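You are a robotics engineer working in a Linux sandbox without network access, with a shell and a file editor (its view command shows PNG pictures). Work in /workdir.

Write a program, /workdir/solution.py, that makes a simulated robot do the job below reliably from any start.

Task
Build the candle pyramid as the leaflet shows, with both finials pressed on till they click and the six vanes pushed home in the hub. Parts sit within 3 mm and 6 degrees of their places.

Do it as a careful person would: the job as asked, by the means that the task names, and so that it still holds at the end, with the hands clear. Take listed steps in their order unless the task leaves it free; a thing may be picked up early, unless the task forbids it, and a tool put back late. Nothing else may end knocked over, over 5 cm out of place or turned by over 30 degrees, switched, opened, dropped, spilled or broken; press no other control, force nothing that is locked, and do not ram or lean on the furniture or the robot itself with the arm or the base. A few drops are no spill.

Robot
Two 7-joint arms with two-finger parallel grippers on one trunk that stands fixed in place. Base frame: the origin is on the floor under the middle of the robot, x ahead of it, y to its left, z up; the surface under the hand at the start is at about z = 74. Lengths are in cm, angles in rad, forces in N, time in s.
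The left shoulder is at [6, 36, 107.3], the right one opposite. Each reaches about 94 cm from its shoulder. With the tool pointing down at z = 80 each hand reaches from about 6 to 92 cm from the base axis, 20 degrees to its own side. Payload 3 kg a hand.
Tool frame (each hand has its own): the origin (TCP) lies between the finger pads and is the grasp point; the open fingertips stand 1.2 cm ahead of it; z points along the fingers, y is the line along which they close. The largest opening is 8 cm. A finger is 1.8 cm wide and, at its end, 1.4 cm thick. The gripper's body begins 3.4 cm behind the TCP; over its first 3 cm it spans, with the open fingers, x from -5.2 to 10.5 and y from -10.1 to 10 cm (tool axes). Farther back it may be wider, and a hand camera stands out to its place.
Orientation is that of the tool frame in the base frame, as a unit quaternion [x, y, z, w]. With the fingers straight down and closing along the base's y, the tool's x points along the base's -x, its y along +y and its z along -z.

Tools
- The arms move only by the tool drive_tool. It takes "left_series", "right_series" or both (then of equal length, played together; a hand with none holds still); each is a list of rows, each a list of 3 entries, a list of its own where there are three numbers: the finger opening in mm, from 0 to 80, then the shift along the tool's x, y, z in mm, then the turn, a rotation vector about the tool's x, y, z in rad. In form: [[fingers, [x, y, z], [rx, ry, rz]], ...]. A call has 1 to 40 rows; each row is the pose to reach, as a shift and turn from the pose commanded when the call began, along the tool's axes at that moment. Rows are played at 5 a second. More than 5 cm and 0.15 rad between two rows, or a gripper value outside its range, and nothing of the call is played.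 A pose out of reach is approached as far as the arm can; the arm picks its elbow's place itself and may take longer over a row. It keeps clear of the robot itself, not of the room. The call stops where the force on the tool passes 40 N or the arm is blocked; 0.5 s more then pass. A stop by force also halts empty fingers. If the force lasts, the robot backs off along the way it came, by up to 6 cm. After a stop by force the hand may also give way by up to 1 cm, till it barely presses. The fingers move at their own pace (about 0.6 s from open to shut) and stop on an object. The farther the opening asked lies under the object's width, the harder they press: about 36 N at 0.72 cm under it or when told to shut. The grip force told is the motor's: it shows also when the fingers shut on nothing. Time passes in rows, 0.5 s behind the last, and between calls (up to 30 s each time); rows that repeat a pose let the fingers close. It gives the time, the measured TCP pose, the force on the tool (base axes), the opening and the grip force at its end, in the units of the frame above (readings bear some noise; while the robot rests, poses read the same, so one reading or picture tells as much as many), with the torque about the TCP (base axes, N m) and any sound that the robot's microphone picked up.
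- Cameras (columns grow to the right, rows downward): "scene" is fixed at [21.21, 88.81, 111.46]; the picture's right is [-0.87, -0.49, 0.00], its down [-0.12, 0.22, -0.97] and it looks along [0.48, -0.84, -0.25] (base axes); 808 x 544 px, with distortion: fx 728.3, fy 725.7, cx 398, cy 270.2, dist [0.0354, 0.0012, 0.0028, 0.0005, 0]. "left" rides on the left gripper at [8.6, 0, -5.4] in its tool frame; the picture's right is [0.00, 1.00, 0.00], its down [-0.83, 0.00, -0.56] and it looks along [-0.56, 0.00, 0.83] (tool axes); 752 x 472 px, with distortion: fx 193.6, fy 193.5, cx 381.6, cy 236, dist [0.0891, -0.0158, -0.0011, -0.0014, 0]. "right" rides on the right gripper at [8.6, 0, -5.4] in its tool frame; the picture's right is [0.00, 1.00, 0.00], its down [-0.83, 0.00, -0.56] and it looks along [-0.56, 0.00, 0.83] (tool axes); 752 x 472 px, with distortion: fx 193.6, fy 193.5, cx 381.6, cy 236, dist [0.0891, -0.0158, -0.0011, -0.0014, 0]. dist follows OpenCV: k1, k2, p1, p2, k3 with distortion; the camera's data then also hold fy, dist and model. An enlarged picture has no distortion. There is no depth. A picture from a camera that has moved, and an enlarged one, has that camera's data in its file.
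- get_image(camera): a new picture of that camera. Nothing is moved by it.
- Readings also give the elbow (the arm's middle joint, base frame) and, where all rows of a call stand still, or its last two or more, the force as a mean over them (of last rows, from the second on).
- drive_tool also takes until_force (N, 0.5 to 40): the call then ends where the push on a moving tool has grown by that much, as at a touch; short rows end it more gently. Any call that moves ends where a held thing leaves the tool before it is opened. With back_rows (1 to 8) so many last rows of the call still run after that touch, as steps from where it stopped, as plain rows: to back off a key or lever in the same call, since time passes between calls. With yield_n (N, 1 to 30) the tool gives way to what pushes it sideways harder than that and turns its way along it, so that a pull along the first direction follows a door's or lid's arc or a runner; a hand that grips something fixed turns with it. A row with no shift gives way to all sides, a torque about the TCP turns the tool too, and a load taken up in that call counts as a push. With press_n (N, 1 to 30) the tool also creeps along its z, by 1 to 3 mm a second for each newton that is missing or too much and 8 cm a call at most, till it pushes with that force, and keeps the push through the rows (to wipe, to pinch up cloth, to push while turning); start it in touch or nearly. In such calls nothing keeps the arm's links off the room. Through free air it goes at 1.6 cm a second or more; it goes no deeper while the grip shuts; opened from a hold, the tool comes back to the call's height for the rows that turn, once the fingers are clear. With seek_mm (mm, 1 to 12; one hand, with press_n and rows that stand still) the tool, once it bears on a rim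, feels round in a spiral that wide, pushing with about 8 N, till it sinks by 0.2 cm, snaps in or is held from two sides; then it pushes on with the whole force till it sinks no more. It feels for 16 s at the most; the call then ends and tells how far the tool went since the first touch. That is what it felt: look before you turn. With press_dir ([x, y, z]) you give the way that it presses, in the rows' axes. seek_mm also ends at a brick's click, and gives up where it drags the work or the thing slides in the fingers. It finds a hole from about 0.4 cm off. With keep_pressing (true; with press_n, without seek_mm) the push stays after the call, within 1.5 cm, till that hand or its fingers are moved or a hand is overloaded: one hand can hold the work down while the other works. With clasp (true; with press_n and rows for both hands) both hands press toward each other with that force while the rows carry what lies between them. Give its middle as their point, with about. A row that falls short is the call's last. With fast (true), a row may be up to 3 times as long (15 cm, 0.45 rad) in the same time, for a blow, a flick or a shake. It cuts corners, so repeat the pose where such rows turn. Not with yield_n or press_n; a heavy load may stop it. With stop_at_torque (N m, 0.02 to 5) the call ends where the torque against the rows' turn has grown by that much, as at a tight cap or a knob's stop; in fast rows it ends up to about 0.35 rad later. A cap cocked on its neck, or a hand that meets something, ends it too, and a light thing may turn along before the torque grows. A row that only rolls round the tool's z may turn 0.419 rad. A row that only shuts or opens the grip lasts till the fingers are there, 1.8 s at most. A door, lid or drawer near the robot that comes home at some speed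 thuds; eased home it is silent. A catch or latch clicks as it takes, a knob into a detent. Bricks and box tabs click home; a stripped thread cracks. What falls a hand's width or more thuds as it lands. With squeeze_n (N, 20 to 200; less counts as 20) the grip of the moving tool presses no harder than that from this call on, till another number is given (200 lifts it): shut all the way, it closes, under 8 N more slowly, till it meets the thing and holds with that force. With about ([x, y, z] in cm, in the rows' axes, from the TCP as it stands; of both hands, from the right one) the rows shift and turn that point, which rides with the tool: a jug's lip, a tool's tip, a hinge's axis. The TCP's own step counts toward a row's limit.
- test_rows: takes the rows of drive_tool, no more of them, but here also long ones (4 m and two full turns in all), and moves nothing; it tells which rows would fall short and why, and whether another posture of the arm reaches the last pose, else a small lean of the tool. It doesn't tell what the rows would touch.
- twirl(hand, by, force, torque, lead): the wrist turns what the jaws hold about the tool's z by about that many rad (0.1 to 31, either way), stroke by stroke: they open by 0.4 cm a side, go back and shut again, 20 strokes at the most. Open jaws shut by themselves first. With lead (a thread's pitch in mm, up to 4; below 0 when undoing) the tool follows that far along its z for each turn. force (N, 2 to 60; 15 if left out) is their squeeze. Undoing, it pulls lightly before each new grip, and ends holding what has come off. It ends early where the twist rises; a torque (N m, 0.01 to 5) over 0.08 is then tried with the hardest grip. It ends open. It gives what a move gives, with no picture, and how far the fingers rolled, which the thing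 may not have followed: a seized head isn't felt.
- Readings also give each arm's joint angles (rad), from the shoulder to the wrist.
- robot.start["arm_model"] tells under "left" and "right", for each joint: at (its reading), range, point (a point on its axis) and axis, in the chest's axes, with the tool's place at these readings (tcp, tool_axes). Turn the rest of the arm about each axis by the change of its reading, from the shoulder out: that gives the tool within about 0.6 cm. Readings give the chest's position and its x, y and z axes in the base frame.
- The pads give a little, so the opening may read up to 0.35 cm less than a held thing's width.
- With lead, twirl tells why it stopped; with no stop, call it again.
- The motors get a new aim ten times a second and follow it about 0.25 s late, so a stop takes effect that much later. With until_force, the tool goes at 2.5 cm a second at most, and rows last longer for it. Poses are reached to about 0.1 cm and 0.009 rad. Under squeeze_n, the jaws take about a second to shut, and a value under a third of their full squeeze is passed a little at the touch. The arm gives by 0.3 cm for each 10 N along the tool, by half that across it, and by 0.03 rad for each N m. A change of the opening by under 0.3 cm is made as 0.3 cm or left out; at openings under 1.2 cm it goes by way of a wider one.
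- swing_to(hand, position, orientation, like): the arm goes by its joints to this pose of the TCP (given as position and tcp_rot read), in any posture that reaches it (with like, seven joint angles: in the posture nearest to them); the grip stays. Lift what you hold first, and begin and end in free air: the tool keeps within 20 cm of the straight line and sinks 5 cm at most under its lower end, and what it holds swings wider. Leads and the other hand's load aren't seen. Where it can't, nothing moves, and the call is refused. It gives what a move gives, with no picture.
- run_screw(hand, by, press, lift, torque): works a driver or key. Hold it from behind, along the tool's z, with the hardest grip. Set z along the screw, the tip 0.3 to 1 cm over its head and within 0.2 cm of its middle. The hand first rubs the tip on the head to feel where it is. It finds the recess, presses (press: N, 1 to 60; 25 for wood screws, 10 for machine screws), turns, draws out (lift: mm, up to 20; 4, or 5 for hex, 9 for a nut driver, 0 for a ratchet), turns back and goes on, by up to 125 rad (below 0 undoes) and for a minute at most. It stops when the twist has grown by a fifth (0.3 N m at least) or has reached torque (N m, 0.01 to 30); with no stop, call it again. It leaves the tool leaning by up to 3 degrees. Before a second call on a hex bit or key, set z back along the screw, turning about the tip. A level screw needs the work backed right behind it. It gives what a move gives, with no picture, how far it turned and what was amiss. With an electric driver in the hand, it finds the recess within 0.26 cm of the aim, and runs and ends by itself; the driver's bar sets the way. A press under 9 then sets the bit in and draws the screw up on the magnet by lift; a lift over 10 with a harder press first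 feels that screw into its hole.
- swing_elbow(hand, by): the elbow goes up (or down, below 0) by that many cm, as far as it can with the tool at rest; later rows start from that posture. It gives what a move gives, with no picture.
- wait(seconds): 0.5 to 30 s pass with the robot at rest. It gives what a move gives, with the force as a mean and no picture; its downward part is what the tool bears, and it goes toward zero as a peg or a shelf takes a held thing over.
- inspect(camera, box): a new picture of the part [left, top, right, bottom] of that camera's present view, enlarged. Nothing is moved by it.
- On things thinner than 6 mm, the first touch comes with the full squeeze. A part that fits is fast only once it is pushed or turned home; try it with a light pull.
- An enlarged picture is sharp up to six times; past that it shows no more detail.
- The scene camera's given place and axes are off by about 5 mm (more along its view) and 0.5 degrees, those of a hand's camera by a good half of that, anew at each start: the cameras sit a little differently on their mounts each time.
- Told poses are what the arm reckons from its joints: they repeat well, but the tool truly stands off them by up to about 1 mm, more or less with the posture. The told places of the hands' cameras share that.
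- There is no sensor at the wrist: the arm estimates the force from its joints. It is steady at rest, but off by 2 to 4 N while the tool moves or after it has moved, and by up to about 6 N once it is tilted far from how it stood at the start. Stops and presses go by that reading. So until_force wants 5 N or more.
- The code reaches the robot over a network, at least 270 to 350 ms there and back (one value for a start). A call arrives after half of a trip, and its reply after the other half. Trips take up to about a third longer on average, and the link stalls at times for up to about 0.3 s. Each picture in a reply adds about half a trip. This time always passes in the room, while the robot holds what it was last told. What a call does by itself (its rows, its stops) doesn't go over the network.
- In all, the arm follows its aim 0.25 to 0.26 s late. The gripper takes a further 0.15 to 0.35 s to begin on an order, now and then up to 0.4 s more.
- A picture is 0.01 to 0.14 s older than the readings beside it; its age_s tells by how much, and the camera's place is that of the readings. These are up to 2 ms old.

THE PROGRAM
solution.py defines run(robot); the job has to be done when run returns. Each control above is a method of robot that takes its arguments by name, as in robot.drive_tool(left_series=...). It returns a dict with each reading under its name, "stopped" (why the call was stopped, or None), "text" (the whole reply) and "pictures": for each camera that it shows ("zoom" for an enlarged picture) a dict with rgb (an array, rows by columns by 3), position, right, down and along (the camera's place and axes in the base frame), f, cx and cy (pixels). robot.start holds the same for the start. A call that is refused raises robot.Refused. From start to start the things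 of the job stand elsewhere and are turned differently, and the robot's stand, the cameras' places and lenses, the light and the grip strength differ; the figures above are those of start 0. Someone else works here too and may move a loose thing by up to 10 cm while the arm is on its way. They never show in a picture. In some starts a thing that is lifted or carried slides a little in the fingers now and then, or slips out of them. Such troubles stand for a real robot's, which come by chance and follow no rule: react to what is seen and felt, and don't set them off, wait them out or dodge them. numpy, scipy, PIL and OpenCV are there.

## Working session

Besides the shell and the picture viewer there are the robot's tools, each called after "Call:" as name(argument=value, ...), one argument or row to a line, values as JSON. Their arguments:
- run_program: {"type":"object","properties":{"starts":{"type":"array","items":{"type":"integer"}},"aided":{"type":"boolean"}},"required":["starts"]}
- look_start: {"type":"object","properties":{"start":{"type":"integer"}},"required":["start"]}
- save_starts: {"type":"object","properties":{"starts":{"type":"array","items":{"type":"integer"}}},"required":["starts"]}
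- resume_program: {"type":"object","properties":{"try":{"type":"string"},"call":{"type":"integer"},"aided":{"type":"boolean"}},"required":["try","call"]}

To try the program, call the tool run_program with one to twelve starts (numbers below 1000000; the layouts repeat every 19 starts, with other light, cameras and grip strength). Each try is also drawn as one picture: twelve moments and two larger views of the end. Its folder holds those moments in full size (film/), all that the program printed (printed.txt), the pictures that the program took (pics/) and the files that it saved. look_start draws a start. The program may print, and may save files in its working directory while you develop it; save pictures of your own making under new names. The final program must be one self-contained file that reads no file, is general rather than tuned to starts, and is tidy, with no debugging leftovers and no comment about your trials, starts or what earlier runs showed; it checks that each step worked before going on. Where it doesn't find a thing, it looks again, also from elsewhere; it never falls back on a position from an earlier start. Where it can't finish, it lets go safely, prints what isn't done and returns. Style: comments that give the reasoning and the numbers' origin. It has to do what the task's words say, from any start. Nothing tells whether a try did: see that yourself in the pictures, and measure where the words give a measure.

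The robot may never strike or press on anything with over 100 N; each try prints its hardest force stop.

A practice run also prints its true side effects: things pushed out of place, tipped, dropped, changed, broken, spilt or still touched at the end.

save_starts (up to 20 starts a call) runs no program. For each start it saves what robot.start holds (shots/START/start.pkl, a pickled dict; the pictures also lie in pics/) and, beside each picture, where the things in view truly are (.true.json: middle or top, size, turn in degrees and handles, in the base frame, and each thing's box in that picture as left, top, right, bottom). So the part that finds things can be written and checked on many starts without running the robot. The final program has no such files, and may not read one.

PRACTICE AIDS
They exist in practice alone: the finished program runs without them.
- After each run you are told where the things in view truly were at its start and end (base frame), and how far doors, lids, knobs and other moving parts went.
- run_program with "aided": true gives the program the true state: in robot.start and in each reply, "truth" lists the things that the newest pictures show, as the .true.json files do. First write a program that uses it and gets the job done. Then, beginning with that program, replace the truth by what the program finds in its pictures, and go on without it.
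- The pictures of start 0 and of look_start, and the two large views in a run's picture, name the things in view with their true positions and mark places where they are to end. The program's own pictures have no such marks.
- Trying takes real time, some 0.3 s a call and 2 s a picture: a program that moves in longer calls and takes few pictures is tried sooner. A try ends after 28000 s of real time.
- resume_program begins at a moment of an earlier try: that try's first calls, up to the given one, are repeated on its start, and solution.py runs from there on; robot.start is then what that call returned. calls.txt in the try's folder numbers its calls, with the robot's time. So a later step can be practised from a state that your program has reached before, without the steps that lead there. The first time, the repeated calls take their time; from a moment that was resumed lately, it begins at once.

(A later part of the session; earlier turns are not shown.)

```bash
cd /workdir; cat src/f_arm.py src/g_robot.py
```

```text
# ---------------------------------------------------------------- the arms' reach and bulk

# Link lengths and joint ranges are those of robot.start["arm_model"]; the left arm counts its
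# twisting joints the other way round.
SHOULDER = {hand: np.array([6, 36 * SIDE[hand], 107.3]) for hand in HANDS}
UPPER_ARM, FOREARM, WRIST = np.array([(8.25, 0, 31.6), (-8.25, 0, 38.4), (-8.8, 0, 20.7)])
SIGNS = {"left": np.array([-1, 1, -1, 1, -1, 1, -1]), "right": np.ones(7)}
LOWEST = np.array([-2.86, -1.727, -2.86, 0.105, -2.86, -0.575, -3.647])
HIGHEST = np.array([2.86, 1.727, 2.86, 3.036, 2.86, 3.124, 2.076])


def bend(a):
    c, s, o = np.cos(a), np.sin(a), 0 * a
    return np.stack([c, o, s, o, o + 1, o, -s, o, c], -1).reshape(np.shape(a) + (3, 3))


def twist(a):
    c, s, o = np.cos(a), np.sin(a), 0 * a
    return np.stack([c, -s, o, s, c, o, o, o, o + 1], -1).reshape(np.shape(a) + (3, 3))


def chain(hand, joints):
    """Elbow, wrist, and the tool's place and axes, for joint angles (rad)."""
    q = np.moveaxis(joints * SIGNS[hand], -1, 0)
    axes = twist(q[0]) @ bend(q[1]) @ twist(q[2])
    elbow = SHOULDER[hand] + axes @ UPPER_ARM
    axes = axes @ bend(q[3])
    wrist = elbow + axes @ FOREARM
    axes = axes @ twist(q[4]) @ bend(q[5])
    return elbow, wrist, wrist + axes @ WRIST, axes @ twist(q[6])


def postures(hand, tool):
    """Joint angles that reach a pose: the last joint is tried in steps, the others follow from it."""
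    q7 = np.linspace(LOWEST[6], HIGHEST[6], 240) * SIGNS[hand][6]
    axes6 = tool[:3, :3] @ twist(-q7)
    reach = tool[:3, 3] - SHOULDER[hand] - axes6 @ WRIST
    a, b, found = norm(UPPER_ARM), norm(FOREARM), []
    with np.errstate(invalid="ignore"):  # what is out of reach becomes NaN, and drops out below
        q4 = np.arccos((norm(reach) ** 2 - a * a - b * b) / (2 * a * b)) + np.radians(angle(UPPER_ARM, FOREARM))
        reach4, reach6 = bend(-q4) @ UPPER_ARM + FOREARM, np.einsum("nji,nj->ni", axes6, reach)
        either_way = np.arccos(reach4[:, 2] / np.hypot(reach6[:, 0], reach6[:, 2]))
    for way in (1, -1):
        q6 = (np.arctan2(-reach6[:, 0], reach6[:, 2]) + way * either_way + 1.5) % (2 * np.pi) - 1.5
        axes5 = axes6 @ bend(-q6)
        reach5 = np.einsum("nji,nj->ni", axes5, reach) / reach4[:, :1]
        q5 = np.arctan2(-reach5[:, 1], reach5[:, 0])
        axes3 = axes5 @ twist(-q5) @ bend(-q4)
        for s in (1, -1):
            q1 = np.arctan2(s * axes3[:, 1, 2], s * axes3[:, 0, 2])
            q3 = np.arctan2(s * axes3[:, 2, 1], -s * axes3[:, 2, 0])
            found.append(np.c_[q1, s * np.arccos(axes3[:, 2, 2].clip(-1, 1)), q3, q4, q5, q6, q7])
    joints = np.vstack(found) * SIGNS[hand]
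    return joints[((joints > LOWEST + 0.06) & (joints < HIGHEST - 0.06)).all(1)]


def strain(hand, joints):
    """How awkward postures are: a low or stretched elbow, twisted links, joints near their ends."""
    ends = np.minimum(joints - LOWEST, HIGHEST - joints)
    return (0.12 * (140 - chain(hand, joints)[0][..., 2]) + 0.4 * abs(joints[..., [0, 2, 4]]).sum(-1)
            + 30 * ((0.45 - ends).clip(0) ** 2).sum(-1) + 30 * (0.9 - joints[..., 3]).clip(0) ** 2)


def nearest(hand, tool, joints, within=np.inf):
    """The posture for a pose that is next to the given one, if there is one within so many rad."""
    found = postures(hand, tool)
    apart = norm(found - joints)
    return found[apart.argmin()] if len(found) and apart.min() < within else None


def segment_distance(points, start, end):
    share = ((points - start) @ (end - start) / max(norm(end - start) ** 2, 1e-9)).clip(0, 1)
    return norm(points - start - share[:, None] * (end - start))


def limbs(hand, joints):
    """Upper arm, forearm and wrist as (start, end, radius)."""
    elbow, wrist, place, axes = chain(hand, joints)
    return [(SHOULDER[hand], elbow, 8), (elbow, wrist, 7), (wrist, place - 20.7 * axes[:, 2], 5.5)]


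class Gripper:
    """A hand as boxes with rounded edges, measured in side views from the other hand."""

    # Ranges along the tool's x, y and z, and the radius added all round.
    FINGER = np.array([(-0.9, 0.9, 0, 1.45, -0.55, 1.2, 0), (-1.05, 1.05, 0.8, 2.1, -1.4, -0.55, 0),
                       (-1.05, 1.05, 0.9, 2.65, -3.4, -1.4, 0)])
    BODY = np.array([(-2.1, 2.1, -10.1, 10.1, -6, -3.35, 0), (-5.2, -2, -2, 2, -7.8, -4, 0),
                     (-2.7, 2.7, -9.6, 9.6, -14.5, -6.5, 0.5), (0, 0, 0, 0, -22, -13, 4.6),
                     (3, 7, 0, 0, -9, -7.2, 0.7), (9.2, 9.2, 0, 0, -6.3, -6.3, 2)])
    WANTED = np.r_[[0.12] * 6, 0.3, 0.3, 0.5, 0.7, 0.4, 0.4]  # least room round each box

    def __init__(self, pose, gap):
        finger = self.FINGER + (0, 0, gap / 2, gap / 2, 0, 0, 0)
        boxes = np.vstack([finger, finger * (1, 1, -1, -1, 1, 1, 1), self.BODY])
        self.pose, self.radii = pose, boxes[:, 6]
        self.centres = (boxes[:, 0:6:2] + boxes[:, 1:6:2]) / 2
        self.halves = abs(boxes[:, 0:6:2] - self.centres)

    def room(self, points):
        """By how much the nearest point is farther off than wanted."""
        local = apply(inverse(self.pose), points)
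        local = local[(abs(local - (3, 0, -12)) < (13, 15, 19)).all(1)]
        outside = abs(local[:, None] - self.centres) - self.halves
        distance = norm(outside.clip(0)) + outside.max(-1).clip(None, 0)
        return (distance - self.radii - self.WANTED).min(initial=5)

    def room_along(self, direction):
        """The least coordinate along a direction that the hand takes up, with the room it wants."""
        extent = self.halves @ abs(direction @ self.pose[:3, :3]) + self.radii + self.WANTED
        return (apply(self.pose, self.centres) @ direction - extent).min()

    def hides(self, points, eye):
        """Which points the fingers or the palm hide."""
        points, eye = (apply(inverse(self.pose), p) for p in (points, eye))
        ray = (eye - points + 1e-9)[:, None]
        a, b = ((self.centres[:8] + s * self.halves[:8] - points[:, None]) / ray for s in (1, -1))
        return (np.minimum(a, b).max(2).clip(0) < np.maximum(a, b).min(2).clip(None, 1)).any(1)

    @property
    def skin(self):
        points = []
        for centre, half, radius in zip(self.centres, self.halves, self.radii):
            grid = np.array(list(itertools.product(
                *(np.linspace(-h, h, int(2.5 * h) + 2) for h in half + radius))))
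            grid = grid[np.isclose(abs(grid), half + radius).any(1)]
            core = grid.clip(-half, half)
            points.append(centre + core + radius * unit(grid - core))
        return apply(self.pose, np.vstack(points))


def arm_skin(hand, joints):
    ball = unit([p for p in itertools.product(range(-2, 3), repeat=3) if max(map(abs, p)) == 2])
    return np.vstack([centre + radius * ball for start, end, radius in limbs(hand, joints)
                      for centre in np.linspace(start, end, 9)])


class Obstacles:
    """What an arm has to keep clear of: points on things, the table, and the walls at its edges."""

    SILL = 6.5  # a window sill juts out this far from the wall on the right

    def __init__(self, points, table):
        self.points = np.vstack([np.zeros((1, 3))] + points)
        self.coarse = self.points[thinned(self.points, 1.5)]
        self.planes = [(Z, TABLE), (-X, -table[1, 0]), (Y, table[0, 1] + self.SILL)]
        self.tree = cKDTree(self.points)
        self.leeway = 1.5  # the room that an arm wants, as its elbow wanders a little by itself

    def hand_room(self, tool, gap):
        gripper = Gripper(tool, gap)
        near = self.points[norm(self.points - apply(tool, -8 * Z)) < 20]
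        return min(gripper.room(near), *(gripper.room_along(n) - d for n, d in self.planes))

    def arm_room(self, hand, joints):
        room = []
        for start, end, radius in limbs(hand, joints):
            room.append(segment_distance(self.coarse, start, end).min() - radius)
            room += [end @ n - d - radius for n, d in self.planes]
        return min(room) - self.leeway

    def load_room(self, skin):
        return min(self.tree.query(skin[::len(skin) // 250 + 1], distance_upper_bound=6)[0].min(),
                   *((skin @ n).min() - d for n, d in self.planes))

    def posture(self, hand, tool, also=()):
        """(cost, joints) of the easiest free posture for a pose; it has to lead on to these others."""
        found = postures(hand, tool)
        if len(found):
            found = found[np.argsort(strain(hand, found))]
            found = found[thinned(found, 0.25)][:8]
        best = np.inf, None
        for joints in found:
            cost = strain(hand, joints)
            if cost > best[0]:
                break
            onward = [nearest(hand, pose, joints, 0.9) for pose in also]
            if all(q is not None for q in onward):
                room = self.arm_room(hand, joints)
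                cost = max(strain(hand, q) for q in onward + [joints]) + max(4 - room, 0)
                if room > 0 and cost < best[0]:
                    best = cost, joints
        return best


# ---------------------------------------------------------------- moving and looking

# A hand's camera in the tool frame, as the task gives it.
MOUNT = frame((8.6, 0, -5.4), np.c_[Y, unit((-0.8275, 0, -0.5615)), unit((-0.5615, 0, 0.8275))])
PICTURE = np.array([752, 472])

# Edges of a finger that its camera sees well (y from the pad's face), measured in enlarged pictures.
FINGER_LINES = np.array([
    (0.835, 0.947, 0.89, 0.835, 0.947, -0.36), (0.835, 1.442, 0.84, 0.835, 1.442, -0.31),
    (0.835, 0.15, 1.05, 0.835, 1.1, 1.05), (0.7, 0.803, -0.51, -0.75, 0.803, -0.51),
    (-0.835, 0.1, -0.51, -0.835, 0.6, -0.51), (0.94, 1.578, -0.66, 0.94, 2.444, -1.96),
    (0.94, 2.555, -2.26, 0.94, 2.555, -2.96), (-0.99, 0.884, -0.61, -0.99, 1.436, -1.66)]).reshape(-1, 2, 3)
OPEN_FINGERS = Model("fingers", "white", [], [
    (line, unit((1, 0, -0.6))) for line in
    [*(FINGER_LINES + 3.995 * Y), *(FINGER_LINES + 3.995 * Y) * (1, -1, 1),
     np.array([(1.35, -5, -3.345), (1.35, 5, -3.345)])]], spacing=0.04, period=360)


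def straight(start, end, step):
    """Poses along a straight way, at most step (cm) and 0.13 rad apart, without the first."""
    six = difference(start, end)
    count = int(max(norm(six[:3]) / step, norm(six[3:]) / 0.13)) + 1
    return [start @ motion(six * (i + 1) / count) for i in range(count)]


def parking(hand):
    """High over the table's near corner: out of the other arm's way, and clear of the wall."""
    return shift(36, 38 * SIDE[hand], TABLE + 56) @ DOWN


def halfway(hand):
    """An easy pose in front of the shoulder, over all that stands on the table."""
    return shift(33, 34 * SIDE[hand], TABLE + 34) @ DOWN


class Arms:
    """The robot, what it holds, and the things that it knows of."""

    def __init__(self, robot):
        self.robot, self.readings = robot, dict(robot.start)
        self.lens = robot.start["pictures"]
        self.opening = {hand: 8.0 for hand in HANDS}
        self.mount = {hand: MOUNT for hand in HANDS}
        self.reckoned = {hand: self.told(hand) for hand in HANDS}
        self.load = {}  # hand: (thing, its pose in the tool frame)
        self.things = []
        self.vacated = []  # poses on the rails that vanes have been taken from
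        self.balks = []  # tool poses that could not be got to, or at which a grasp failed
        self.clicks = 0
        self.table = np.array([(20, -57), (94, 57)], float)  # a cautious guess, till it is seen

    # ---- readings

    def call(self, name, **arguments):
        reply = getattr(self.robot, name)(**arguments)
        self.readings.update(reply)
        self.clicks += any(word in str(reply.get("heard")) for word in ("snap", "click"))
        for hand in HANDS:
            # A reading scatters by 0.05 cm and 0.2 degrees, more than a short move errs by. So the
            # pose is reckoned from the last picture and the moves since, unless the reading says no.
            if norm(difference(self.reckoned[hand], self.told(hand)) * (1, 1, 1, 15, 15, 15)) > 0.24:
                self.reckoned[hand] = self.told(hand)
        self.follow()
        if self.load and "left the tool" in str(reply.get("stopped")):
            self.lose(*self.load)
        return reply

    def lose(self, hand):
        thing, _ = self.load.pop(hand)
        self.things.remove(thing)
        raise Trouble(f"the {thing.model.name} has slipped out of the fingers")

    def follow(self):
        for hand, (thing, grasp) in self.load.items():
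            self.put(thing, self.tool(hand) @ grasp)

    def put(self, thing, pose):
        """Gives a thing a new pose; what is fitted to it goes along."""
        change = pose @ inverse(thing.pose)
        thing.pose = pose
        for other in self.things:
            if other.seat is thing and other.model is HUB:  # it does not turn with the spindle
                self.put(other, frame(apply(change, other.pose[:3, 3]), other.pose[:3, :3]))
            elif other.seat is thing:
                self.put(other, change @ other.pose)

    def told(self, hand):
        axes = Rotation.from_quat(self.readings[hand + "_tcp_rot"]).as_matrix()
        return frame(self.readings[hand + "_position"], axes)

    def tool(self, hand):
        return self.reckoned[hand]

    def force(self, hand):
        return np.array(self.readings[hand + "_ft_force"])

    def joints(self, hand):
        return np.array(self.readings[hand + "_joint angles"])

    def gap(self, hand):
        return self.readings[hand + "_finger_gap"]

    def gripper(self, hand):
        return Gripper(self.tool(hand), self.gap(hand))

    def bulk(self, hand):
        return [self.gripper(hand).skin, arm_skin(hand, self.joints(hand))]

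    def obstacles(self, without=(), more=()):
        return Obstacles([thing.skin for thing in self.things if thing not in without] + list(more), self.table)

    # ---- short moves

    def drive(self, hand, poses, **options):
        """Plays poses as rows; gives the reply of the last call."""
        for batch in (poses[i:i + 40] for i in range(0, len(poses), 40)):
            steps = [difference(self.tool(hand), pose) for pose in batch]
            rows = [[10 * self.opening[hand], (10 * s[:3]).tolist(), s[3:].tolist()] for s in steps]
            self.reckoned[hand] = batch[-1]
            reply = self.call("drive_tool", **{hand + "_series": rows}, **options)
            if reply["stopped"] or "press_n" in options:
                self.reckoned[hand] = self.told(hand)
                self.follow()
                break
        return reply

    def move(self, hand, pose, step=3.0, **options):
        """A straight move through free air; it takes a second go if the arm began under load."""
        for _ in range(2):
            stopped = self.drive(hand, straight(self.tool(hand), pose, step), **options)["stopped"]
            if norm(difference(self.tool(hand), pose)[:3]) < 0.5:
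                return
            if stopped:
                break
        raise Trouble(f"the {hand} hand fell short: {stopped or 'out of reach'}")

    def fingers(self, hand, opening, **options):
        self.opening[hand] = float(np.clip(opening, 0, 8))
        self.drive(hand, [self.tool(hand)] * 3, **options)

    # ---- long moves

    def travel(self, hand, goal, posture=None, unjam=True):
        """Takes the tool to a pose: up as far as needed, across by the joints, and down."""
        thing, grasp = self.load.get(hand, (None, None))
        obstacles = self.obstacles([thing], self.bulk(OTHER[hand]))
        start, joints, gap = self.tool(hand), self.joints(hand), self.gap(hand)
        posture = obstacles.posture(hand, goal)[1] if posture is None else posture
        if posture is None:
            raise Blocked(f"the {hand} hand has no posture for {goal[:3, 3].round()}")

        def room(tool):
            load = obstacles.load_room(apply(tool @ grasp, thing.model.skin)) if thing else np.inf
            return min(obstacles.hand_room(tool, gap), load - 0.15)

        def ladder(pose, at):
            """Ever higher poses over one, drawn in a little toward the shoulder, with their postures."""
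            inward, least, rungs = unit((SHOULDER[hand] - pose[:3, 3]) * (1, 1, 0)), min(room(pose), 0), []
            for slope in (0, 0.4, 1):
                q = at
                for height in range(0, 27, 2):
                    tool = frame(height * (Z + slope * inward)) @ pose
                    q = nearest(hand, tool, q, 0.6) if height else q
                    if q is None or room(tool) < least - 0.05:
                        break
                    if height % 4 == 0 and (height or not slope) and room(tool) > 1.5:
                        rungs.append((height * (1 + slope), tool, q))
            return rungs

        line = straight(start, goal, 1)
        if len(line) < 9 and nearest(hand, goal, joints, 0.6) is not None and norm(posture - joints) < 0.9 \
                and min(map(room, line)) > min(room(start), room(goal), 0.3) - 0.05:
            return self.move(hand, goal)
        rises = ladder(start, joints)
        for way in (Z, -start[:3, 2]) if unjam and not rises else ():
            # At the end of a joint's range there is no telling how the arm will rise, so it is tried.
            line = straight(start, frame(8 * way) @ start, 1)
            if min(map(room, line)) > min(room(start), 0) - 0.05:
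                self.drive(hand, line, until_force=12)
                return self.travel(hand, goal, posture, False)
        ways = sorted(itertools.product(rises, ladder(goal, posture)), key=lambda way: way[0][0] + way[1][0])
        stations = [obstacles.posture(hand, pose)[1] for pose in (halfway(hand), parking(hand))]
        for between in [[]] + [[station] for station in stations if station is not None]:
            for (up, risen, q1), (down, _, q2) in ways:
                stops = [q1] + between + [q2]
                path = np.vstack([np.linspace(a, b, int(abs(a - b).max() / 0.07) + 2)
                                  for a, b in zip(stops, stops[1:])])
                if all(room(frame(*chain(hand, q)[2:])) > 1.4 and obstacles.arm_room(hand, q) > 0
                       for q in path[np.argsort(np.arange(len(path)) % 5, kind="stable")]):
                    if up:
                        self.move(hand, risen)
                    for stop in stops[1:]:
                        self.sweep(hand, stop)
                    return self.move(hand, goal) if down else None
        self.balks.append(goal)
        raise Blocked(f"the {hand} arm has no free way to {goal[:3, 3].round()}")

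    def reach(self, hand, goal):
        """Travels to a pose that could be done without; False if there is no way."""
        try:
            self.travel(hand, goal)
        except NoWay:
            return False
        return True

    def sweep(self, hand, joints, halvings=2):
        """Goes straight by the joints, in pieces that keep within what swing_to allows."""
        path = np.linspace(self.joints(hand), joints, 21)
        pieces = int(np.ptp(path, axis=0).max() / 0.5) + 1
        if hand in self.load and pieces > 1 and halvings:  # a long swing with a load may go a way of its own
            for stop in np.linspace(path[0], joints, pieces + 1)[1:]:
                self.sweep(hand, stop, 0)
            return None
        places, axes = chain(hand, path)[2:]
        sag = places[[0, -1], 2].min() - places[:, 2].min()
        if not halvings or sag < 4 and segment_distance(places, places[0], places[-1]).max() < 17:
            try:
                reply = self.call("swing_to", hand=hand, position=places[-1].tolist(), like=joints.tolist(),
                                  orientation=Rotation.from_matrix(axes[-1]).as_quat().tolist())
            except self.robot.Refused:
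                if not halvings:
                    return self.drive(hand, [frame(*pose) for pose in zip(places, axes)])
            else:
                if norm(self.tool(hand)[:3, 3] - places[-1]) > 1:
                    raise Trouble(f"the {hand} arm was stopped on its way ({reply['stopped']})")
                return None
        self.sweep(hand, path[10], halvings - 1)
        return self.sweep(hand, joints, halvings - 1)

    def park(self, hand):
        if norm(difference(self.tool(hand), parking(hand))) > 1:
            self.travel(hand, parking(hand))

    # ---- pictures

    def picture(self, hand, box):
        picture = self.call("inspect", camera=hand, box=[int(edge) for edge in box])["pictures"]["zoom"]
        left, _, right = np.linalg.svd(np.c_[picture["right"], picture["down"], picture["along"]])
        tool = frame(picture["position"], left @ right) @ inverse(MOUNT)
        note("drift", difference(self.reckoned[hand], tool))
        self.reckoned[hand] = tool
        self.follow()
        return View(picture, tool @ self.mount[hand])

    def close_view(self, hand, points):
        """An enlarged picture that just takes in these points."""
        lens = self.lens[hand]
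        local = apply(inverse(self.tool(hand) @ self.mount[hand]), points)
        rays = local[:, :2] / local[:, 2:].clip(1)
        rays *= 1 + 0.07 * norm(rays)[:, None].clip(0, 1.3) ** 2  # the lens's distortion, roughly
        pixels = (lens["f"] * rays + (lens["cx"], lens["cy"])).clip(0, PICTURE)
        size = PICTURE * np.clip(((np.ptp(pixels, axis=0) + 16) / PICTURE).max(), 1 / 6, 1)
        corner = ((pixels.min(0) + pixels.max(0) - size) / 2).clip(0, PICTURE - size)
        view = self.picture(hand, np.r_[corner, corner + size])
        view.hands = [self.gripper(either) for either in HANDS]
        return view

    def look_round(self, points, count, elevation, distance):
        """Enlarged pictures of these points from several sides, by the nearer hand that is free."""
        target, views = (points.min(0) + points.max(0)) / 2, []
        hand = min(HANDS, key=lambda hand: norm(target - SHOULDER[hand]) + 100 * (hand in self.load))
        self.park(OTHER[hand])
        obstacles = self.obstacles()
        for aside in (-50, 50, 0, 110, -110, 180):
            for farther, steeper in itertools.product((1, 1.3, 1.7), (0, -15, 20)):
                # With the fingers straight down, the camera looks down at 56 degrees.
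                tool = (frame(target) @ turn(Z, bearing(target - SHOULDER[hand]) + aside)
                        @ turn(Y, elevation + steeper - 56) @ DOWN @ frame(-apply(MOUNT, farther * distance * Z)))
                if len(views) < count and obstacles.hand_room(tool, 8) > 2 and self.reach(hand, tool):
                    views.append(self.close_view(hand, points))
                    break
        return views

    def wide_view(self, hand):
        view = self.picture(hand, np.r_[0, 0, PICTURE])
        mask, gripper = np.zeros(view.blind.shape, np.uint8), self.gripper(hand)
        for centre, half in zip(gripper.centres[:7], gripper.halves[:7] + 0.1):
            corners = apply(gripper.pose, centre + half * np.array(list(itertools.product((1, -1), repeat=3))))
            cv2.fillConvexPoly(mask, cv2.convexHull(view.project(corners)[0].clip(-2e4, 2e4).astype(np.int32)), 1)
        held = [thing.skin for thing, _ in self.load.values()]
        view.blind = (mask > 0) | silhouette(view, np.vstack([self.gripper(OTHER[hand]).skin, *held]), 0.8)
        return view

    def calibrate(self, hand):
        """Finds how the camera really sits, from the open fingers; False if their edges fit badly."""
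        self.fingers(hand, 8)
        views = [self.picture(hand, (left, 285, left + 200, 411)) for left in (170, 393)]
        for view in views:
            view.pose = MOUNT
        fingers = Thing(OPEN_FINGERS, np.eye(4))
        slide(fingers, views, (0.9, 0.7, 0.9), 0.1)
        share = fit(fingers, views, [0.5] * 6, 0.2)
        note("calibrate", share)
        self.mount[hand] = inverse(fingers.pose) @ MOUNT
        return share > 0.6
```

```bash
cd /workdir; cat src/h_plan.py
```

```text
# ---------------------------------------------------------------- choosing grasps

# Points of each part that the middle of the pads may take, the best first. They lie on straight
# stretches, where a pad touches along a line and the part cannot swivel.
HOLDS = {
    BASE: [cup + 3.45 * Z for cup in CUPS],
    TURNTABLE: [14.2 * Z, 11 * Z, 6.4 * Z],
    TREE: [2.3 * Z, 3.65 * Z, 4.5 * Z],
    CANDLE: [4 * Z, 3.1 * Z],
    POST: [11.2 * Z, 4.6 * Z],
    CROSSBAR: [x * X + 1.05 * Z for x in (2.8, -2.8, 1.4, -1.4, 4.8, -4.8)],  # between its holes
    FINIAL: [1.1 * Z, 1.4 * Z],
    HUB: [1.35 * Z, 1.8 * Z],
    VANE: [5.55 * X + 0.4 * Z],  # between the rails that it lies on, and clear of their floor
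}
PAD = 0.3  # the middle of the pads lies this far ahead of the TCP
SPARE = 0.35  # each finger opens this far beyond the part
PATIENCE = 90  # seconds that the search for a detour may take; one that exists turns up in far less
APPROACH = 5  # a grasp begins this far back along the fingers, where the camera sees the part well
SLACKS = (0, 0.2, 0.45)  # room that is given up, step by step, where nothing else will do

# A hand is to take a part, with the tool at grip in the part's frame, and bring it to a place.
# It comes down offside by so much along the tool's y, so that one finger draws the part in.
Plan = collections.namedtuple("Plan", "cost part place hand grip offside posture")


def first(plans):
    return next(filter(None, plans), None)


class Place:
    """Where a part is to go: a pose on its seat (or in the room), and how deep it slides in."""

    def __init__(self, model, seat, local, depth=0.0, turns=None):
        self.model, self.seat, self.local, self.depth = model, seat, local, depth
        self.out = X if model is VANE and seat else local[2, :3]  # in the part's axes
        turns = range(0, 360, model.period or 20) if turns is None else turns
        self.turns = [turn(self.out, a) for a in turns]  # all of these look alike, or will do

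    @property
    def pose(self):
        return self.seat.pose @ self.local if self.seat else self.local

    def above(self, height, turned=np.eye(4)):
        """The part's pose when it has this far still to go."""
        return self.pose @ turned @ frame(height * self.out)

    def shortfall(self, part):
        return apply(inverse(self.pose), part.pose[:3, 3]) @ self.out

    def holds(self, part):
        """Whether a part is home, which the task allows 0.3 for, or a fingertip can push it there."""
        return self.shortfall(part) < {FINIAL: 0.65, VANE: 0.9}.get(self.model, 0.24)


def span(model, grip):
    """The width of a part between the pads."""
    x, y, z = apply(inverse(grip), model.points).T
    between = (abs(x) < 0.85) & (abs(z - PAD) < 0.87) & (abs(y) < 3.2)
    return 2 * abs(y[between]).max(initial=0)


def grip_at(hold, spun=0, pitch=0, aside=0):
    """A positive pitch leans the hand with its camera on top; aside holds nearer the fingertips."""
    return frame(hold) @ turn(Z, spun) @ shift(x=aside) @ turn(Y, pitch) @ DOWN @ shift(z=-PAD)


def tip_depth(pitch):
    """How far the lowest corner of a leaning hand's fingertips lies under the middle of its pads."""
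    return 0.9 * (np.cos(np.radians(pitch)) + abs(np.sin(np.radians(pitch))))


# To fit a vane, the hand has to lean: so its body passes the next vane, and its camera sees the slot.
SLOT_GRIPS = [(cost, grip_at(HOLDS[VANE][0], 180, pitch)) for cost, pitch in ((0, -30), (1, -25), (2, -37))]


@functools.cache
def grips(model):
    """(cost, grip) for all the ways to hold a part."""
    if model is VANE:
        return SLOT_GRIPS + [  # where it lies flat, the fingertips can only just get under its middle
            (6 + abs(pitch) / 10 + abs(x - 5.55), grip_at((x, 0, tip_depth(pitch) - 0.12), spun, pitch))
            for x in (5.55, 7, 4.6) for spun in (0, 180) for pitch in range(-45, 46, 15)]
    if model is BASE:  # closing toward its middle, the pads bear its weight squarely
        return [(0, grip_at(hold, bearing(hold) + side, pitch))
                for hold in HOLDS[BASE] for side in (90, -90) for pitch in range(-30, 31, 15)]
    return [(rank / 2 + 4 * aside, grip_at(hold, spun, pitch, aside * np.sign(pitch)))
            for rank, hold in enumerate(HOLDS[model]) for spun in range(0, 360, 20 if model.round else 180)
            for pitch in np.arange(-135, 136, 7.5) for aside in (0, 0.35, 0.6)
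            if abs(pitch) > 40 or not (aside or pitch % 15)]


def rough_grips(part):
    """(cost, grip) from all sides, the narrowest first: the part turns between the pads as they shut."""
    model, found = part.model, []
    floor = max(part.bottom, TABLE) + (0.03 if model is VANE else 0.15)
    for x, y, z in apply(part.pose, [model.middle] + HOLDS[model][:2]):
        for yaw, pitch, aside in itertools.product(range(0, 360, 15), range(-60, 61, 20), (0, 0.5, -0.5)):
            tool = grip_at((x, y, max(z, floor + tip_depth(pitch))), yaw, pitch, aside)
            width = span(model, inverse(part.pose) @ tool)
            if 0.5 < width < 7:
                found.append((1.5 * width + 3 * abs(aside), inverse(part.pose) @ tool))
    return found


def way_out(model, pose):
    """A vane leaves the hub along its length, an upright part along its axis, any other upward."""
    if model is VANE and pose[2, 3] > TABLE + 15:
        return pose[:3, 0]
    return pose[:3, 2] if pose[2, 2] > 0.99 else Z


def levelled(model, pose):
    """The same pose of a round thing that lies, turned about its axis so that its y is level."""
    if not model.round or model.period or pose[2, 2] > 0.999:
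        return pose
    return pose @ turn(Z, bearing(pose[2, :2]))


class Planner:
    """Weighs the ways to take a part and to bring it to a place; slack is given up of the room."""

    def __init__(self, arms, part, place, slack=0.0, ways=None):
        self.part, self.model, self.place, self.slack = part, part.model, place, slack
        self.grips = ways or (SLOT_GRIPS if part.model is VANE and place.seat else grips(part.model))
        self.others, self.balks = arms.obstacles([part]), arms.balks
        self.others.leeway -= 4 * slack  # the arm's shape is on the safe side, too
        self.known = {}

    def ease(self, hand, tool, onward, room):
        """(cost, posture) for a pose that the hand fits at with this much room."""
        key = hand, (tool.round(1) + 0).tobytes()
            self.known[key] = self.others.posture(hand, tool, onward)
        cost, joints = self.known[key]
        return cost + 4 * max(0.6 - room + self.slack, 0), joints

    def room(self, tools, gap):
        least = np.inf
        for tool in tools:
            if any(norm(tool[:3, 3] - balk[:3, 3]) < 1.5 and remoteness(tool, balk) < 1.5 for balk in self.balks):
                return -1
            least = min(least, self.others.hand_room(tool, gap) + self.slack)
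            if least < 0:
                break
        return least

    def taking(self, pose, grip, offside):
        """(tool, the poses before and after it, room for the hand)."""
        width = span(self.model, grip)
        gap, way = width + 2 * (SPARE + abs(offside)), [shift(0, offside, -z) for z in (0, 1.5, 3, APPROACH)]
        tools = [pose @ grip @ step for step in way]
        lifted = frame(2.5 * way_out(self.model, pose)) @ tools[0]
        room = self.room(tools, gap)
        if room > 0:
            own = (Gripper(grip @ step, gap).room(self.model.skin) for step in way)
            room = min(room, self.room([lifted], width)) if min(own) > 0 else -1
        return tools[0], [tools[-1], lifted], room

    def placing(self, grip, turned):
        """The same for setting the part in."""
        tool = self.place.above(0, turned) @ grip
        key = (tool.round(1) + 0).tobytes()
            width, heights = span(self.model, grip), np.linspace(0, self.place.depth + 2, 4)[1:]
            hovers = [self.place.above(height, turned) @ grip for height in heights]
            room = self.room([tool @ shift(z=-z) for z in (0, 2, 4)], width + 2 * SPARE)
            room = min(room, self.room(hovers, width)) if room > 0 else room
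            self.known[key] = tool, [hovers[-1], tool @ shift(z=-4)], room

    def best_turn(self, hand, grip):
        """(cost, turn, posture) of the easiest way to place the part with this grip."""
        best = np.inf, None, None
        for turned in self.place.turns:
            tool, onward, room = self.placing(grip, turned)
            if room > 0:
                cost, joints = self.ease(hand, tool, onward, room)
                if cost < best[0]:
                    best = cost, turned, joints
        return best

    def candidates(self, pose):
        """(cost, grip, offside), the least leaning first; no hand points up, or closes up and down."""
        found = []
        for cost, grip in self.grips:
            here, there = (p[2, :3] @ grip[:3, :3] for p in (pose, self.place.pose))
            if max(here[2], there[2]) < 0.1 and abs(here[1]) < 0.4:
                cost += (angle(here, -Z) + angle(there, -Z)) / 50 + 3 * abs(here[1])
                # A crossbar that lies close to the leaflet or the wall leaves no room over itself.
                found += [(cost + 1.5 * abs(offside), grip, offside)
                          for offside in ((0, 1.3, -1.3, 2.5, -2.5) if self.model is CROSSBAR else (0,))]
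        return sorted(found, key=lambda candidate: candidate[0])

    def plan(self, pose=None):
        """The best plan for the part as it lies, or if it lay at this pose; None if there is none."""
        pose, best, least = self.part.pose if pose is None else pose, None, np.inf
        hands = [hand for hand in HANDS if norm(apply(pose, self.model.middle) - SHOULDER[hand]) < 100]
        for cost, grip, offside in self.candidates(pose) if hands else ():
            if cost + 3 > least:  # two easy postures cost about 3 together
                break
            tool, onward, room = self.taking(pose, grip, offside)
            for hand in hands if room > 0 else ():
                there = self.best_turn(hand, grip)[0]
                if cost + there + 1.5 < least:
                    here, joints = self.ease(hand, tool, onward, room)
                    if cost + here + there < least:
                        least = cost + here + there
                        best = Plan(least, self.part, self.place, hand, grip, offside, joints)
        return best


def room_at(spots, points, table):
    """How far each spot of the table is from these points, and from the table's near edge."""
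    return np.minimum(cKDTree(points[:, :2]).query(spots)[0], spots[:, 0] - table[0, 0] + 4)


def building_site(arms, base):
    """The best place for the base, near both hands and with room all round; None if it can stay."""
    spots = np.array([base.pose[:2, 3], *itertools.product(range(41, 65), range(-18, 19))], float)
    # A hand that takes a round part needs some 8 cm beside it, as it can turn its thin side to the
    # pyramid. At a vane or the crossbar it has no such choice.
    room = room_at(spots, arms.obstacles([base]).points, arms.table) - BASE.radius
    hands = [Gripper(part.pose @ min(grips(part.model), key=lambda grip: grip[0] + grip[1][2, 2])[1], 4).skin
             for part in arms.things if part.model in (VANE, CROSSBAR)]
    clash = 11.5 - room_at(spots, np.vstack(hands + [np.zeros(3)]), arms.table)  # the fan reaches 10.2
    cost = (norm(spots - (48, 0)) / 6) ** 2 + ((8 - room).clip(0) / 2.5) ** 2 + 10 * clash.clip(0)
    cost[1:] += 3 + 100 * (room[1:] < 1.5) + 100 * (spots[1:, 0] < arms.table[0, 0] + 11)
    if cost.argmin() == 0:  # moving it is worth it only for a clear gain
        return None
    return Place(BASE, None, shift(*spots[cost.argmin()], TABLE), turns=range(0, 360, 20))


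def free_spots(arms, part):
    """Up to three spots of the table with room for a part and a hand, the handiest first."""
    spots = np.array(list(itertools.product(range(36, 72, 2), range(-44, 45, 2))), float)
    room = room_at(spots, arms.obstacles([part]).points, arms.table + 8) - part.model.radius
    cost = norm(spots - (50, 22 * np.sign(part.middle[1]))) / 8 + (11 - room).clip(0)
    order = np.argsort(cost)[:(room > 3).sum()]
    return spots[order[thinned(spots[order], 16)][:3]]


def resting_place(model, pose):
    """A place on the table; a round part that stands upright there may be turned in any way."""
    return Place(model, None, pose, turns=range(0, 360, 20) if model.round and pose[2, 2] > 0.999 else [0])


def as_it_is(part, spot, height=0.0):
    """A place over a spot of the table for a part that keeps its tilt."""
    pose = shift(*(spot - part.middle[:2]), TABLE + height - part.bottom) @ part.pose
    return Place(part.model, None, pose, turns=range(0, 360, 30))


def waiting_poses(arms, part):
    """Poses on free spots of the table in which a part can wait for another grasp."""
    for spot in free_spots(arms, part):
        for tilt in tilts(part.model):
            # A tree or a post that has fallen would hardly stay upright on its peg again.
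            if tilt or part.model not in (TREE, POST) or part.pose[2, 2] > 0.9:
                rest = levelled(part.model, resting(part.model, tilt))
                rest = frame(-apply(rest, part.model.middle) * (1, 1, 0)) @ rest
                yaws = range(0, 360, 30) if tilt or not part.model.round else [0]
                yield [shift(*spot) @ turn(Z, yaw) @ rest for yaw in yaws]


def detour(arms, part, place, slack):
    """A plan to lay a part down so that a second grasp can bring it to its place."""
    if not Planner(arms, part, Place(part.model, None, part.pose, turns=[0]), slack).plan():
        return None  # it cannot even be taken up
    onward, deadline = Planner(arms, part, place, slack), time.process_time() + PATIENCE
    for poses in [arms.vacated] if part.model is VANE else waiting_poses(arms, part):
        plans = [(onward.plan(pose), pose) for pose in poses if time.process_time() < deadline]
        for _, pose in sorted((pair for pair in plans if pair[0]), key=lambda pair: pair[0].cost)[:4]:
            if plan := Planner(arms, part, resting_place(part.model, pose), slack).plan():
                return plan
    return None


def haul(arms, part):
    """A plan to get a part out of a corner by any grip at all; how it then lies is left to be seen."""
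    spots = free_spots(arms, part)
    if not len(spots) or norm(spots[0] - part.middle[:2]) < 5:
        return None  # it has all the room already that it can get
    place, ways = as_it_is(part, spots[0]), rough_grips(part)
    return first(Planner(arms, part, place, slack, ways).plan() for slack in SLACKS)


def turning_grip(arms, thing, degrees):
    """(hand, grip, posture) to turn the turntable by its spindle, or the hub between its vanes."""
    hold = (2.35 if thing.model is HUB else 14.7) * Z  # over the vanes, and over the crossbar
    obstacles, best = arms.obstacles(), (np.inf, None, None, None)
    for hand, spun in itertools.product(HANDS, range(0, 360, 60)):
        grip = grip_at(hold, spun)
        start, middle, end = (thing.pose @ turn(Z, degrees * share) @ grip for share in (0, 0.5, 1))
        cost, joints = obstacles.posture(hand, middle, [start, end])
        if cost < best[0]:
            best = cost, hand, grip, joints
    if best[1] is None:
        raise Trouble(f"no hand can turn the {thing.model.name}")
    return best[1:]
```

```bash
cd /workdir; cat src/i_watch.py
```

```text
# ---------------------------------------------------------------- keeping track of the parts

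# Poses (x, y, height over the table, turn) from which one hand sees its half of the table, and how
# they are changed from one look to the next, so that nothing stays hidden in the same way.
OUTLOOKS = np.array([(40, 28, 31, 0), (55, 10, 31, 55), (68, 28, 30, 0), (60, 32, 31, -70),
                     (58, 18, 31, -175)])
CHANGES = [(0, 0, 0, 0), (-5, -11, 1, 25), (6, 7, -2, 40)]

# The leaflet's steps: a part, what it is fitted to and where on that, how far up (a vane: out) its
# origin then sits, and how deep it slides in.
STEPS = [
    (TURNTABLE, BASE, [turn(Z, 90)], 1.3, 1.6),
    (TREE, TURNTABLE, [frame(hole) for hole in TREE_HOLES], 2.03, 0.9),
    (CANDLE, BASE, [frame(cup) for cup in CUPS], 2.4, 1.4),
    (POST, BASE, [frame(hole) for hole in POST_HOLES], 1.1, 1.3),
    (CROSSBAR, BASE, [np.eye(4)], 12.9, 5.1),
    (FINIAL, POST, [np.eye(4)], 13.1, 1.0),
    (HUB, TURNTABLE, [turn(Z, 30)], 15.25, 1.45),
    (VANE, HUB, SLOTS, -1.44, 1.44),
]
GRASP_TIME = 5.3  # seconds from the last picture till the fingers meet a part
FAIR, SURE = 0.72, 0.88  # shares of edges that fit: a wrong pose seldom gets the one, never the other

# The base is heavy enough to pry the pads apart, and they turn it till a cup's facets lie flat.
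SAGS = [turn(X, sag) @ turn(Z, spun) @ turn(Y, tipped)
        for tipped in (0, 4, -4) for spun in sorted(range(-16, 17, 4), key=abs) for sag in (4, -4)]

# A vane hangs in the play of its slot (cm, rad), and by more when it stands out of it.
DROOPS = [motion(share * np.array([0, 0.05, 0.04, 0, 0.04, -0.065])) for share in (1, 1.9, 3, 0)]


@functools.cache
def slips(reach, step, degrees):
    """The ways that a part may slide and swivel between the pads, the slightest first."""
    slides = np.arange(-reach, reach + 0.01, step)
    changes = [shift(x, 0, z) @ turn(Y, a) for x in slides for z in slides for a in range(-30, 31, degrees)]
    return sorted(changes, key=lambda change: norm(difference(np.eye(4), change) * (1, 1, 1, 3, 3, 3)))


def creeping(part):
    """A turntable that leans on its rim rocks, and may so travel by a few mm each second."""
    return part.model is TURNTABLE and 0.8 < part.pose[2, 2] < 0.99


def surroundings(thing, margin):
    return (thing.skin[::7, None] + margin * np.vstack([np.eye(3), -np.eye(3)])).reshape(-1, 3)


class Watcher(Arms):
    """Finds the parts and measures them: on the table, in the fingers and in the pyramid."""

    def __init__(self, robot):
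        super().__init__(robot)
        self.surveys = 0
        self.tint = {}  # the table's colour in each hand's camera

    # ---- what is known

    def loose(self, model):
        held = [thing for thing, _ in self.load.values()]
        return [thing for thing in self.things if thing.model is model and not thing.seat and thing not in held]

    def riders(self, seat):
        return [thing for thing in self.things if thing.seat is seat]

    def turning_with(self, thing):
        """The trees of the turntable or the vanes of the hub; they show how it is turned."""
        return [rider for rider in self.riders(thing) if rider.model in (TREE, VANE)]

    def forget(self, thing):
        for rider in self.riders(thing):
            self.forget(rider)
        self.things = [other for other in self.things if other is not thing]

    def screens(self, *seen):
        """All that may stand in front of these things in a picture."""
        return [thing for thing in self.things if thing not in seen]

    def places(self):
        """All the places on what has been built, in the leaflet's order."""
        built = [thing for thing in self.things if thing.seat] + self.loose(BASE)
        return [Place(model, seat, spot @ frame(level * (X if model is VANE else Z)), depth)
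                for model, kind, spots, level, depth in STEPS
                for seat in built if seat.model is kind for spot in spots]

    def occupant(self, place):
        middle = apply(place.pose, place.model.middle)  # those of neighbours are 5.8 or more apart
        return next((thing for thing in self.riders(place.seat)
                     if thing.model is place.model and norm(thing.middle - middle) < 2.9), None)

    def next_places(self):
        """The empty places of the first step that is not finished."""
        empty = [place for place in self.places() if not self.occupant(place)]
        return [place for place in empty if place.model is empty[0].model]

    # ---- the whole table

    def wide_views(self, hand):
        self.park(OTHER[hand])
        views = []
        for x, y, height, yaw in OUTLOOKS + CHANGES[self.surveys % len(CHANGES)]:
            if self.reach(hand, shift(x, y * SIDE[hand], TABLE + height) @ turn(Z, yaw * SIDE[hand]) @ DOWN):
                views.append(self.wide_view(hand))
        if len(views) < 3:
            raise Trouble(f"the {hand} hand cannot look over the table")
        self.tint[hand] = table_chroma(views)
        for view in views:
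            view.colours = classify(view, self.tint[hand])
        return views

    def survey(self):
        """Looks over the table, forgets loose parts that have gone, and finds those that lack."""
        try:
            votes = Votes([view for hand in HANDS if hand not in self.load for view in self.wide_views(hand)])
        finally:
            self.surveys += 1
        if not self.things:
            self.table = votes.table
        for part in [part for model in KIT for part in self.loose(model)]:
            seen = Thing(part.model, part.pose)
            if self.riders(part):
                self.track(part, votes.showing(part))
            elif len(votes.showing(part)) > 2 and (
                    merit(seen, votes, self.things, part) < 0.42 or norm(seen.middle - part.middle) > 1):
                self.forget(part)
        if any(self.riders(base) for base in self.loose(BASE)) or lacking(self.things, TURNTABLE) and self.loose(BASE):
            self.inspect()
        for _ in range(4):  # what a closer look rules out keeps its pixels, so it is not found again
            find_all(votes, self.things)
            if all([self.examine(thing) for thing in self.things if not thing.sure]):
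                break
        note("survey", [(m.name, lacking(self.things, m)) for m in list(KIT) + list(FIXTURES) if lacking(self.things, m)])

    def track(self, base, views):
        """Follows a base that has been pushed or moved, with all that stands on it."""
        seen = Thing(BASE, base.pose)
        if views and fit(seen, views, looseness(base), 0.6, self.screens(base)) < 0.6:
            slide(seen, views, (12, 12, 0), 0.6)
            spin(seen, views)
            self.put(base, squared(seen))
            fit(seen, views, looseness(base), 0.6, self.screens(base))
        self.put(base, squared(seen))

    # ---- single parts

    def examine(self, part):
        """Takes a closer look at a part that the wide pictures left in doubt."""
        views = self.look_round(surroundings(part, 1.5), 2, 60, 14 + 2 * part.model.radius)
        part.sure = True
        if views and not self.measure(part, views):
            self.forget(part)
        return part in self.things

    def seek(self, hand, part):
        """Looks at once for a part that has left its spot, as it may still be on the move.

        One picture has to do, since two would not agree about a moving thing; it is given the
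        three votes that a cell needs. Someone may have taken the part 10 cm, and it may have tipped.
        """
        self.forget(part)
        area = (part.middle[:2] + [[-20], [20]]).clip(*self.table)
        for rise, spun in ((0, 0), (6, 35), (3, -70)):
            if rise and not self.reach(hand, shift(z=rise) @ self.tool(hand) @ turn(Z, spun)):
                break
            view, known = self.wide_view(hand), list(self.things)
            view.colours = classify(view, self.tint[hand])
            votes = Votes([view] * 3, area)
            for thing in known:
                votes.claim(thing)
            find(votes, part.model, 1, known)
            note("seek", part.model.name, part.middle, known[-1].model is part.model and known[-1].middle)
            if known[-1] not in self.things:
                self.things.append(part)
                return self.put(part, known[-1].pose)
        raise Trouble(f"the {part.model.name} is not where it was")

    def sight(self, hand, part):
        """Measures a part that is about to be taken, and gives it the pose that it will have by then."""
        track = []
        for _ in range(2):
            if creeping(part):
                self.call("wait", seconds=0.5)  # for the time, which a picture does not tell
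            if not self.measure(part, [self.close_view(hand, surroundings(part, 1.2 + 2 * creeping(part)))]):
                self.seek(hand, part)
                return False
            if not creeping(part):
                return True
            track.append(np.r_[apply(part.pose, 2.4 * Z)[:2], self.readings["time"]])  # of the disc
        *way, lapse = track[1] - track[0]
        note("creep", np.array(way), lapse)
        self.put(part, shift(*np.multiply(way, GRASP_TIME / max(lapse, 1.5))) @ part.pose)
        return True

    def measure(self, part, views):
        """Measures a loose part in close pictures; False if they do not show it."""
        model, screens = part.model, self.screens(part)
        floor = max(part.bottom - TABLE, 0)
        lying = [turn(Z, yaw) @ resting(model, tilt, floor) for tilt in tilts(model) if model in (FINIAL, TREE, CANDLE)
                 for yaw in range(0, 360, 20 if tilt else 360)]
        # Close pictures tell little of depth, so height and tilt are let go only if that fits
        # better. A small part may also lie in quite another way than it was taken to.
        trials = [(part.pose, (0.5, 0.5, 0.06, 0.7, 0.7, 5)), (part.pose, (0.5, 0.5, 0.4, 6, 6, 5))]
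        trials += [(shift(*(part.middle - apply(pose, model.middle))[:2]) @ pose, (0.5, 0.5, 0.1, 3, 3, 12))
                   for pose in lying]
        best, pose = 0.0, None
        for number, (start, spread) in enumerate(trials):
            if best > 0.87 or number == 2 and best > 0.65:
                break
            seen = Thing(model, start)
            if creeping(part):
                slide(seen, views, (4, 4, 0), 0.3, screens)
            slide(seen, views, (0.9, 0.9, 0), 0.15, screens)
            if number == 1 and model in (TURNTABLE, POST):  # a slight lean takes their tips far off
                lean(seen, views, 6, apply(seen.pose, 2.4 * Z), screens)
            share = fit(seen, views, spread, 0.35, screens, frame(seen.middle)) - 0.12 * (number > 1)
            if share > best + (0.08 if number == 1 else 0):
                best, pose = share, seen.pose
        note("look", part, views, Thing(model, part.pose if pose is None else pose), best)
        if best > 0.52:
            self.put(part, pose)
        return best > 0.52

    def check_load(self, hand):
        if self.gap(hand) < 0.2:  # the thinnest hold, the spindle, is 0.6 wide
            self.lose(hand)
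        return self.load[hand][0]

    def measure_load(self, hand, views, enough=SURE):
        """Measures how a part sits in the fingers; False if the pictures do not show it there."""
        part, tool = self.check_load(hand), self.tool(hand)
        screens, pads = self.screens(part), tool @ shift(z=PAD)
        seen, rival = Thing(part.model, part.pose), Thing(part.model, part.pose)
        share = fit(seen, views, (0.15, 0.03, 0.15, 1, 4, 1), 0.2, screens, pads)
        if share < enough:
            def changed(changes):
                return [pads @ change @ inverse(pads) @ part.pose for change in changes]
            if part.model is BASE:
                starts, how = changed(SAGS), ((0.3, 0.05, 0.3, 5, 6, 8), 0.8)
            else:
                scan(rival, views, changed(slips(1.2, 0.2, 3)), 0.2, screens)
                starts, how = [rival.pose] + changed(slips(0.6, 0.3, 6)), ((0.3, 0.05, 0.3, 1, 6, 2), 0.3)
            rival_share = best_fit(rival, starts, enough, views, *how, screens, pads)
            if rival_share > share + 0.08:
                seen, share = rival, rival_share
        note("load", part, views, seen, share, pads)
        if share > 0.45:
            self.load[hand] = part, inverse(tool) @ seen.pose
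            self.follow()
        return share > 0.45

    # ---- the pyramid

    def find_turn(self, thing, views):
        """The turntable and the hub turn at a touch; their holes, or what is in these, tell how far."""
        if thing.model not in (TURNTABLE, HUB):
            return
        riders, turns = self.turning_with(thing), np.arange(-58, 61, 2)
        seen, screens = united(thing, riders), self.screens(thing, *riders)
        poses = [thing.pose @ turn(Z, a) for a in turns]
        dark = [sum(darkness(Thing(seen.model, pose), view, screens) for view in views) for pose in poses]
        starts = [poses[np.argmax(dark - 0.001 * abs(turns))] if max(dark) > 0.3 else thing.pose]
        if riders:
            scan(seen, views, poses, 0.25, screens)
            starts.append(seen.pose)
        if best_fit(seen, starts, SURE, views, (0.1, 0.1, 0.05, 0.5, 0.5, 4), 0.35, screens) > 0.45:
            self.put(thing, seen.pose)

    def measure_seat(self, seat, views, with_riders=False, afresh=False):
        """Measures a piece of the pyramid; the base can slide, and the others lean or turn."""
        spread = {BASE: (0.3, 0.3, 0.08, 0.2, 0.2, 2), TURNTABLE: (0.08, 0.08, 0.06, 1, 1, 10),
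                  HUB: (0.2, 0.2, 0.1, 1, 1, 5)}.get(seat.model, (0.08, 0.08, 0.06, 0.7, 0.7, 0.1))
        riders = self.turning_with(seat) if with_riders else []
        seen, screens = united(seat, riders), self.screens(seat, *riders)
        if sum(len(view.lines(seen, screens)) for view in views) < 40:
            return  # too little of it shows to tell anything
        share = fit(seen, views, spread, 0.35, screens)
        if share < (SURE if afresh else FAIR):  # it may be farther off than a fit reaches
            rival = Thing(seen.model, seat.pose)
            slide(rival, views, (1.5, 1.5, 0), 0.15, screens)
            rival_share = fit(rival, views, spread, 0.35, screens)
            if rival_share > share + 0.07:
                seen, share = rival, rival_share
        note("seat", seat, views, seen, share)
        if (with_riders or seat.model is HUB) and (afresh or share < FAIR):
            if share > 0.5:  # its outline fits however it is turned
                self.put(seat, seen.pose)
            self.find_turn(seat, views)
            note("turn", np.degrees(difference(seen.pose, seat.pose)[5]))
            seen.pose = seat.pose
            share = fit(seen, views, spread, 0.2, screens)
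        if share < 0.5:
            raise Trouble(f"the {seat.model.name} is not where it was")
        self.put(seat, seen.pose)

    def gauge(self, part, place, views):
        """(share of edges that fit, pose) of a part that is in its place but may stand out of it."""
        turned = turn(Z, 0 if part.model is VANE else bearing((inverse(place.pose) @ part.pose)[:3, 0]))
        screens = self.screens(part, *self.turning_with(part))
        seen = Thing(part.model, place.above(0, turned))
        if sum(len(view.lines(seen, screens)) for view in views) < 40:
            return np.nan, seen.pose  # too little of it shows to tell anything
        droops, enough, reach = (DROOPS, SURE, 0.45) if part.model is VANE else ([np.eye(4)], FAIR, 0.3)
        starts = [place.above(height, turned) @ droop
                  for droop in droops for height in np.arange(0, place.depth, 0.45)]
        spread = np.r_[0.1 + 0.3 * place.out, 3, 3, 3]
        share = best_fit(seen, starts, enough, views, spread, reach, screens, seen.pose)
        note("gauge", Thing(part.model, place.above(0, turned)), views, seen, share)
        # The trees show how the turntable is turned, so they are kept true to their holes.
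        return share, place.above(place.shortfall(seen)) if part.model is TREE else seen.pose

    def confirm(self, part, place, views):
        """Takes a look from all sides, unless these pictures show a part home that was just fitted."""
        self.find_turn(part, views)
        share, pose = self.gauge(part, place, views)
        if share > 0.55 and place.holds(Thing(part.model, pose)):
            self.put(part, pose)
        else:
            self.inspect(part)

    def inspect(self, suspect=None):
        """Checks the pyramid from three sides; gives whether all that was fitted is still home.

        A part that has gone is forgotten, and one that stands out counts as loose again if it can
        be taken out by itself. A part that slipped from the fingers may have fallen into its place.
        """
        (base,), sound = self.loose(BASE), True
        fitted = [(self.occupant(place), place) for place in self.places() if self.occupant(place)]
        ghosts = [(Thing(place.model, place.pose), place) for place in self.next_places()
                  if lacking(self.things, place.model)]
        views = self.look_round(np.vstack([base.skin] + [part.skin for part, _ in fitted + ghosts]), 3, 45, 32)
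        if not views:
            raise Trouble("no hand can look at the pyramid")
        self.measure_seat(base, views[:1])
        for view in views[1:]:  # each pose of the arm errs in its own way, which the base reveals
            seen = Thing(BASE, base.pose)
            fit(seen, [view], (0.2, 0.2, 0.1, 0.15, 0.15, 0.4), 0.35, self.screens(base))
            view.pose = base.pose @ inverse(seen.pose) @ view.pose
        for part, place in fitted:
            if part not in self.things:
                continue
            self.find_turn(part, views)
            share, pose = self.gauge(part, place, views)
            if share < 0.3:
                self.forget(part)
            elif share > 0.45:
                self.put(part, pose)
                doubted = part is suspect or share > FAIR and part.model in (TREE, CANDLE)
                if doubted and not place.holds(part):
                    part.seat = None
            sound &= part in self.things and part.seat is not None
        for part, place in ghosts:
            share, part.pose = self.gauge(part, place, views)
            if share > 0.65 and lacking(self.things, part.model):
                part.seat = place.seat if place.holds(part) else None
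                self.things.append(part)
        return sound
```

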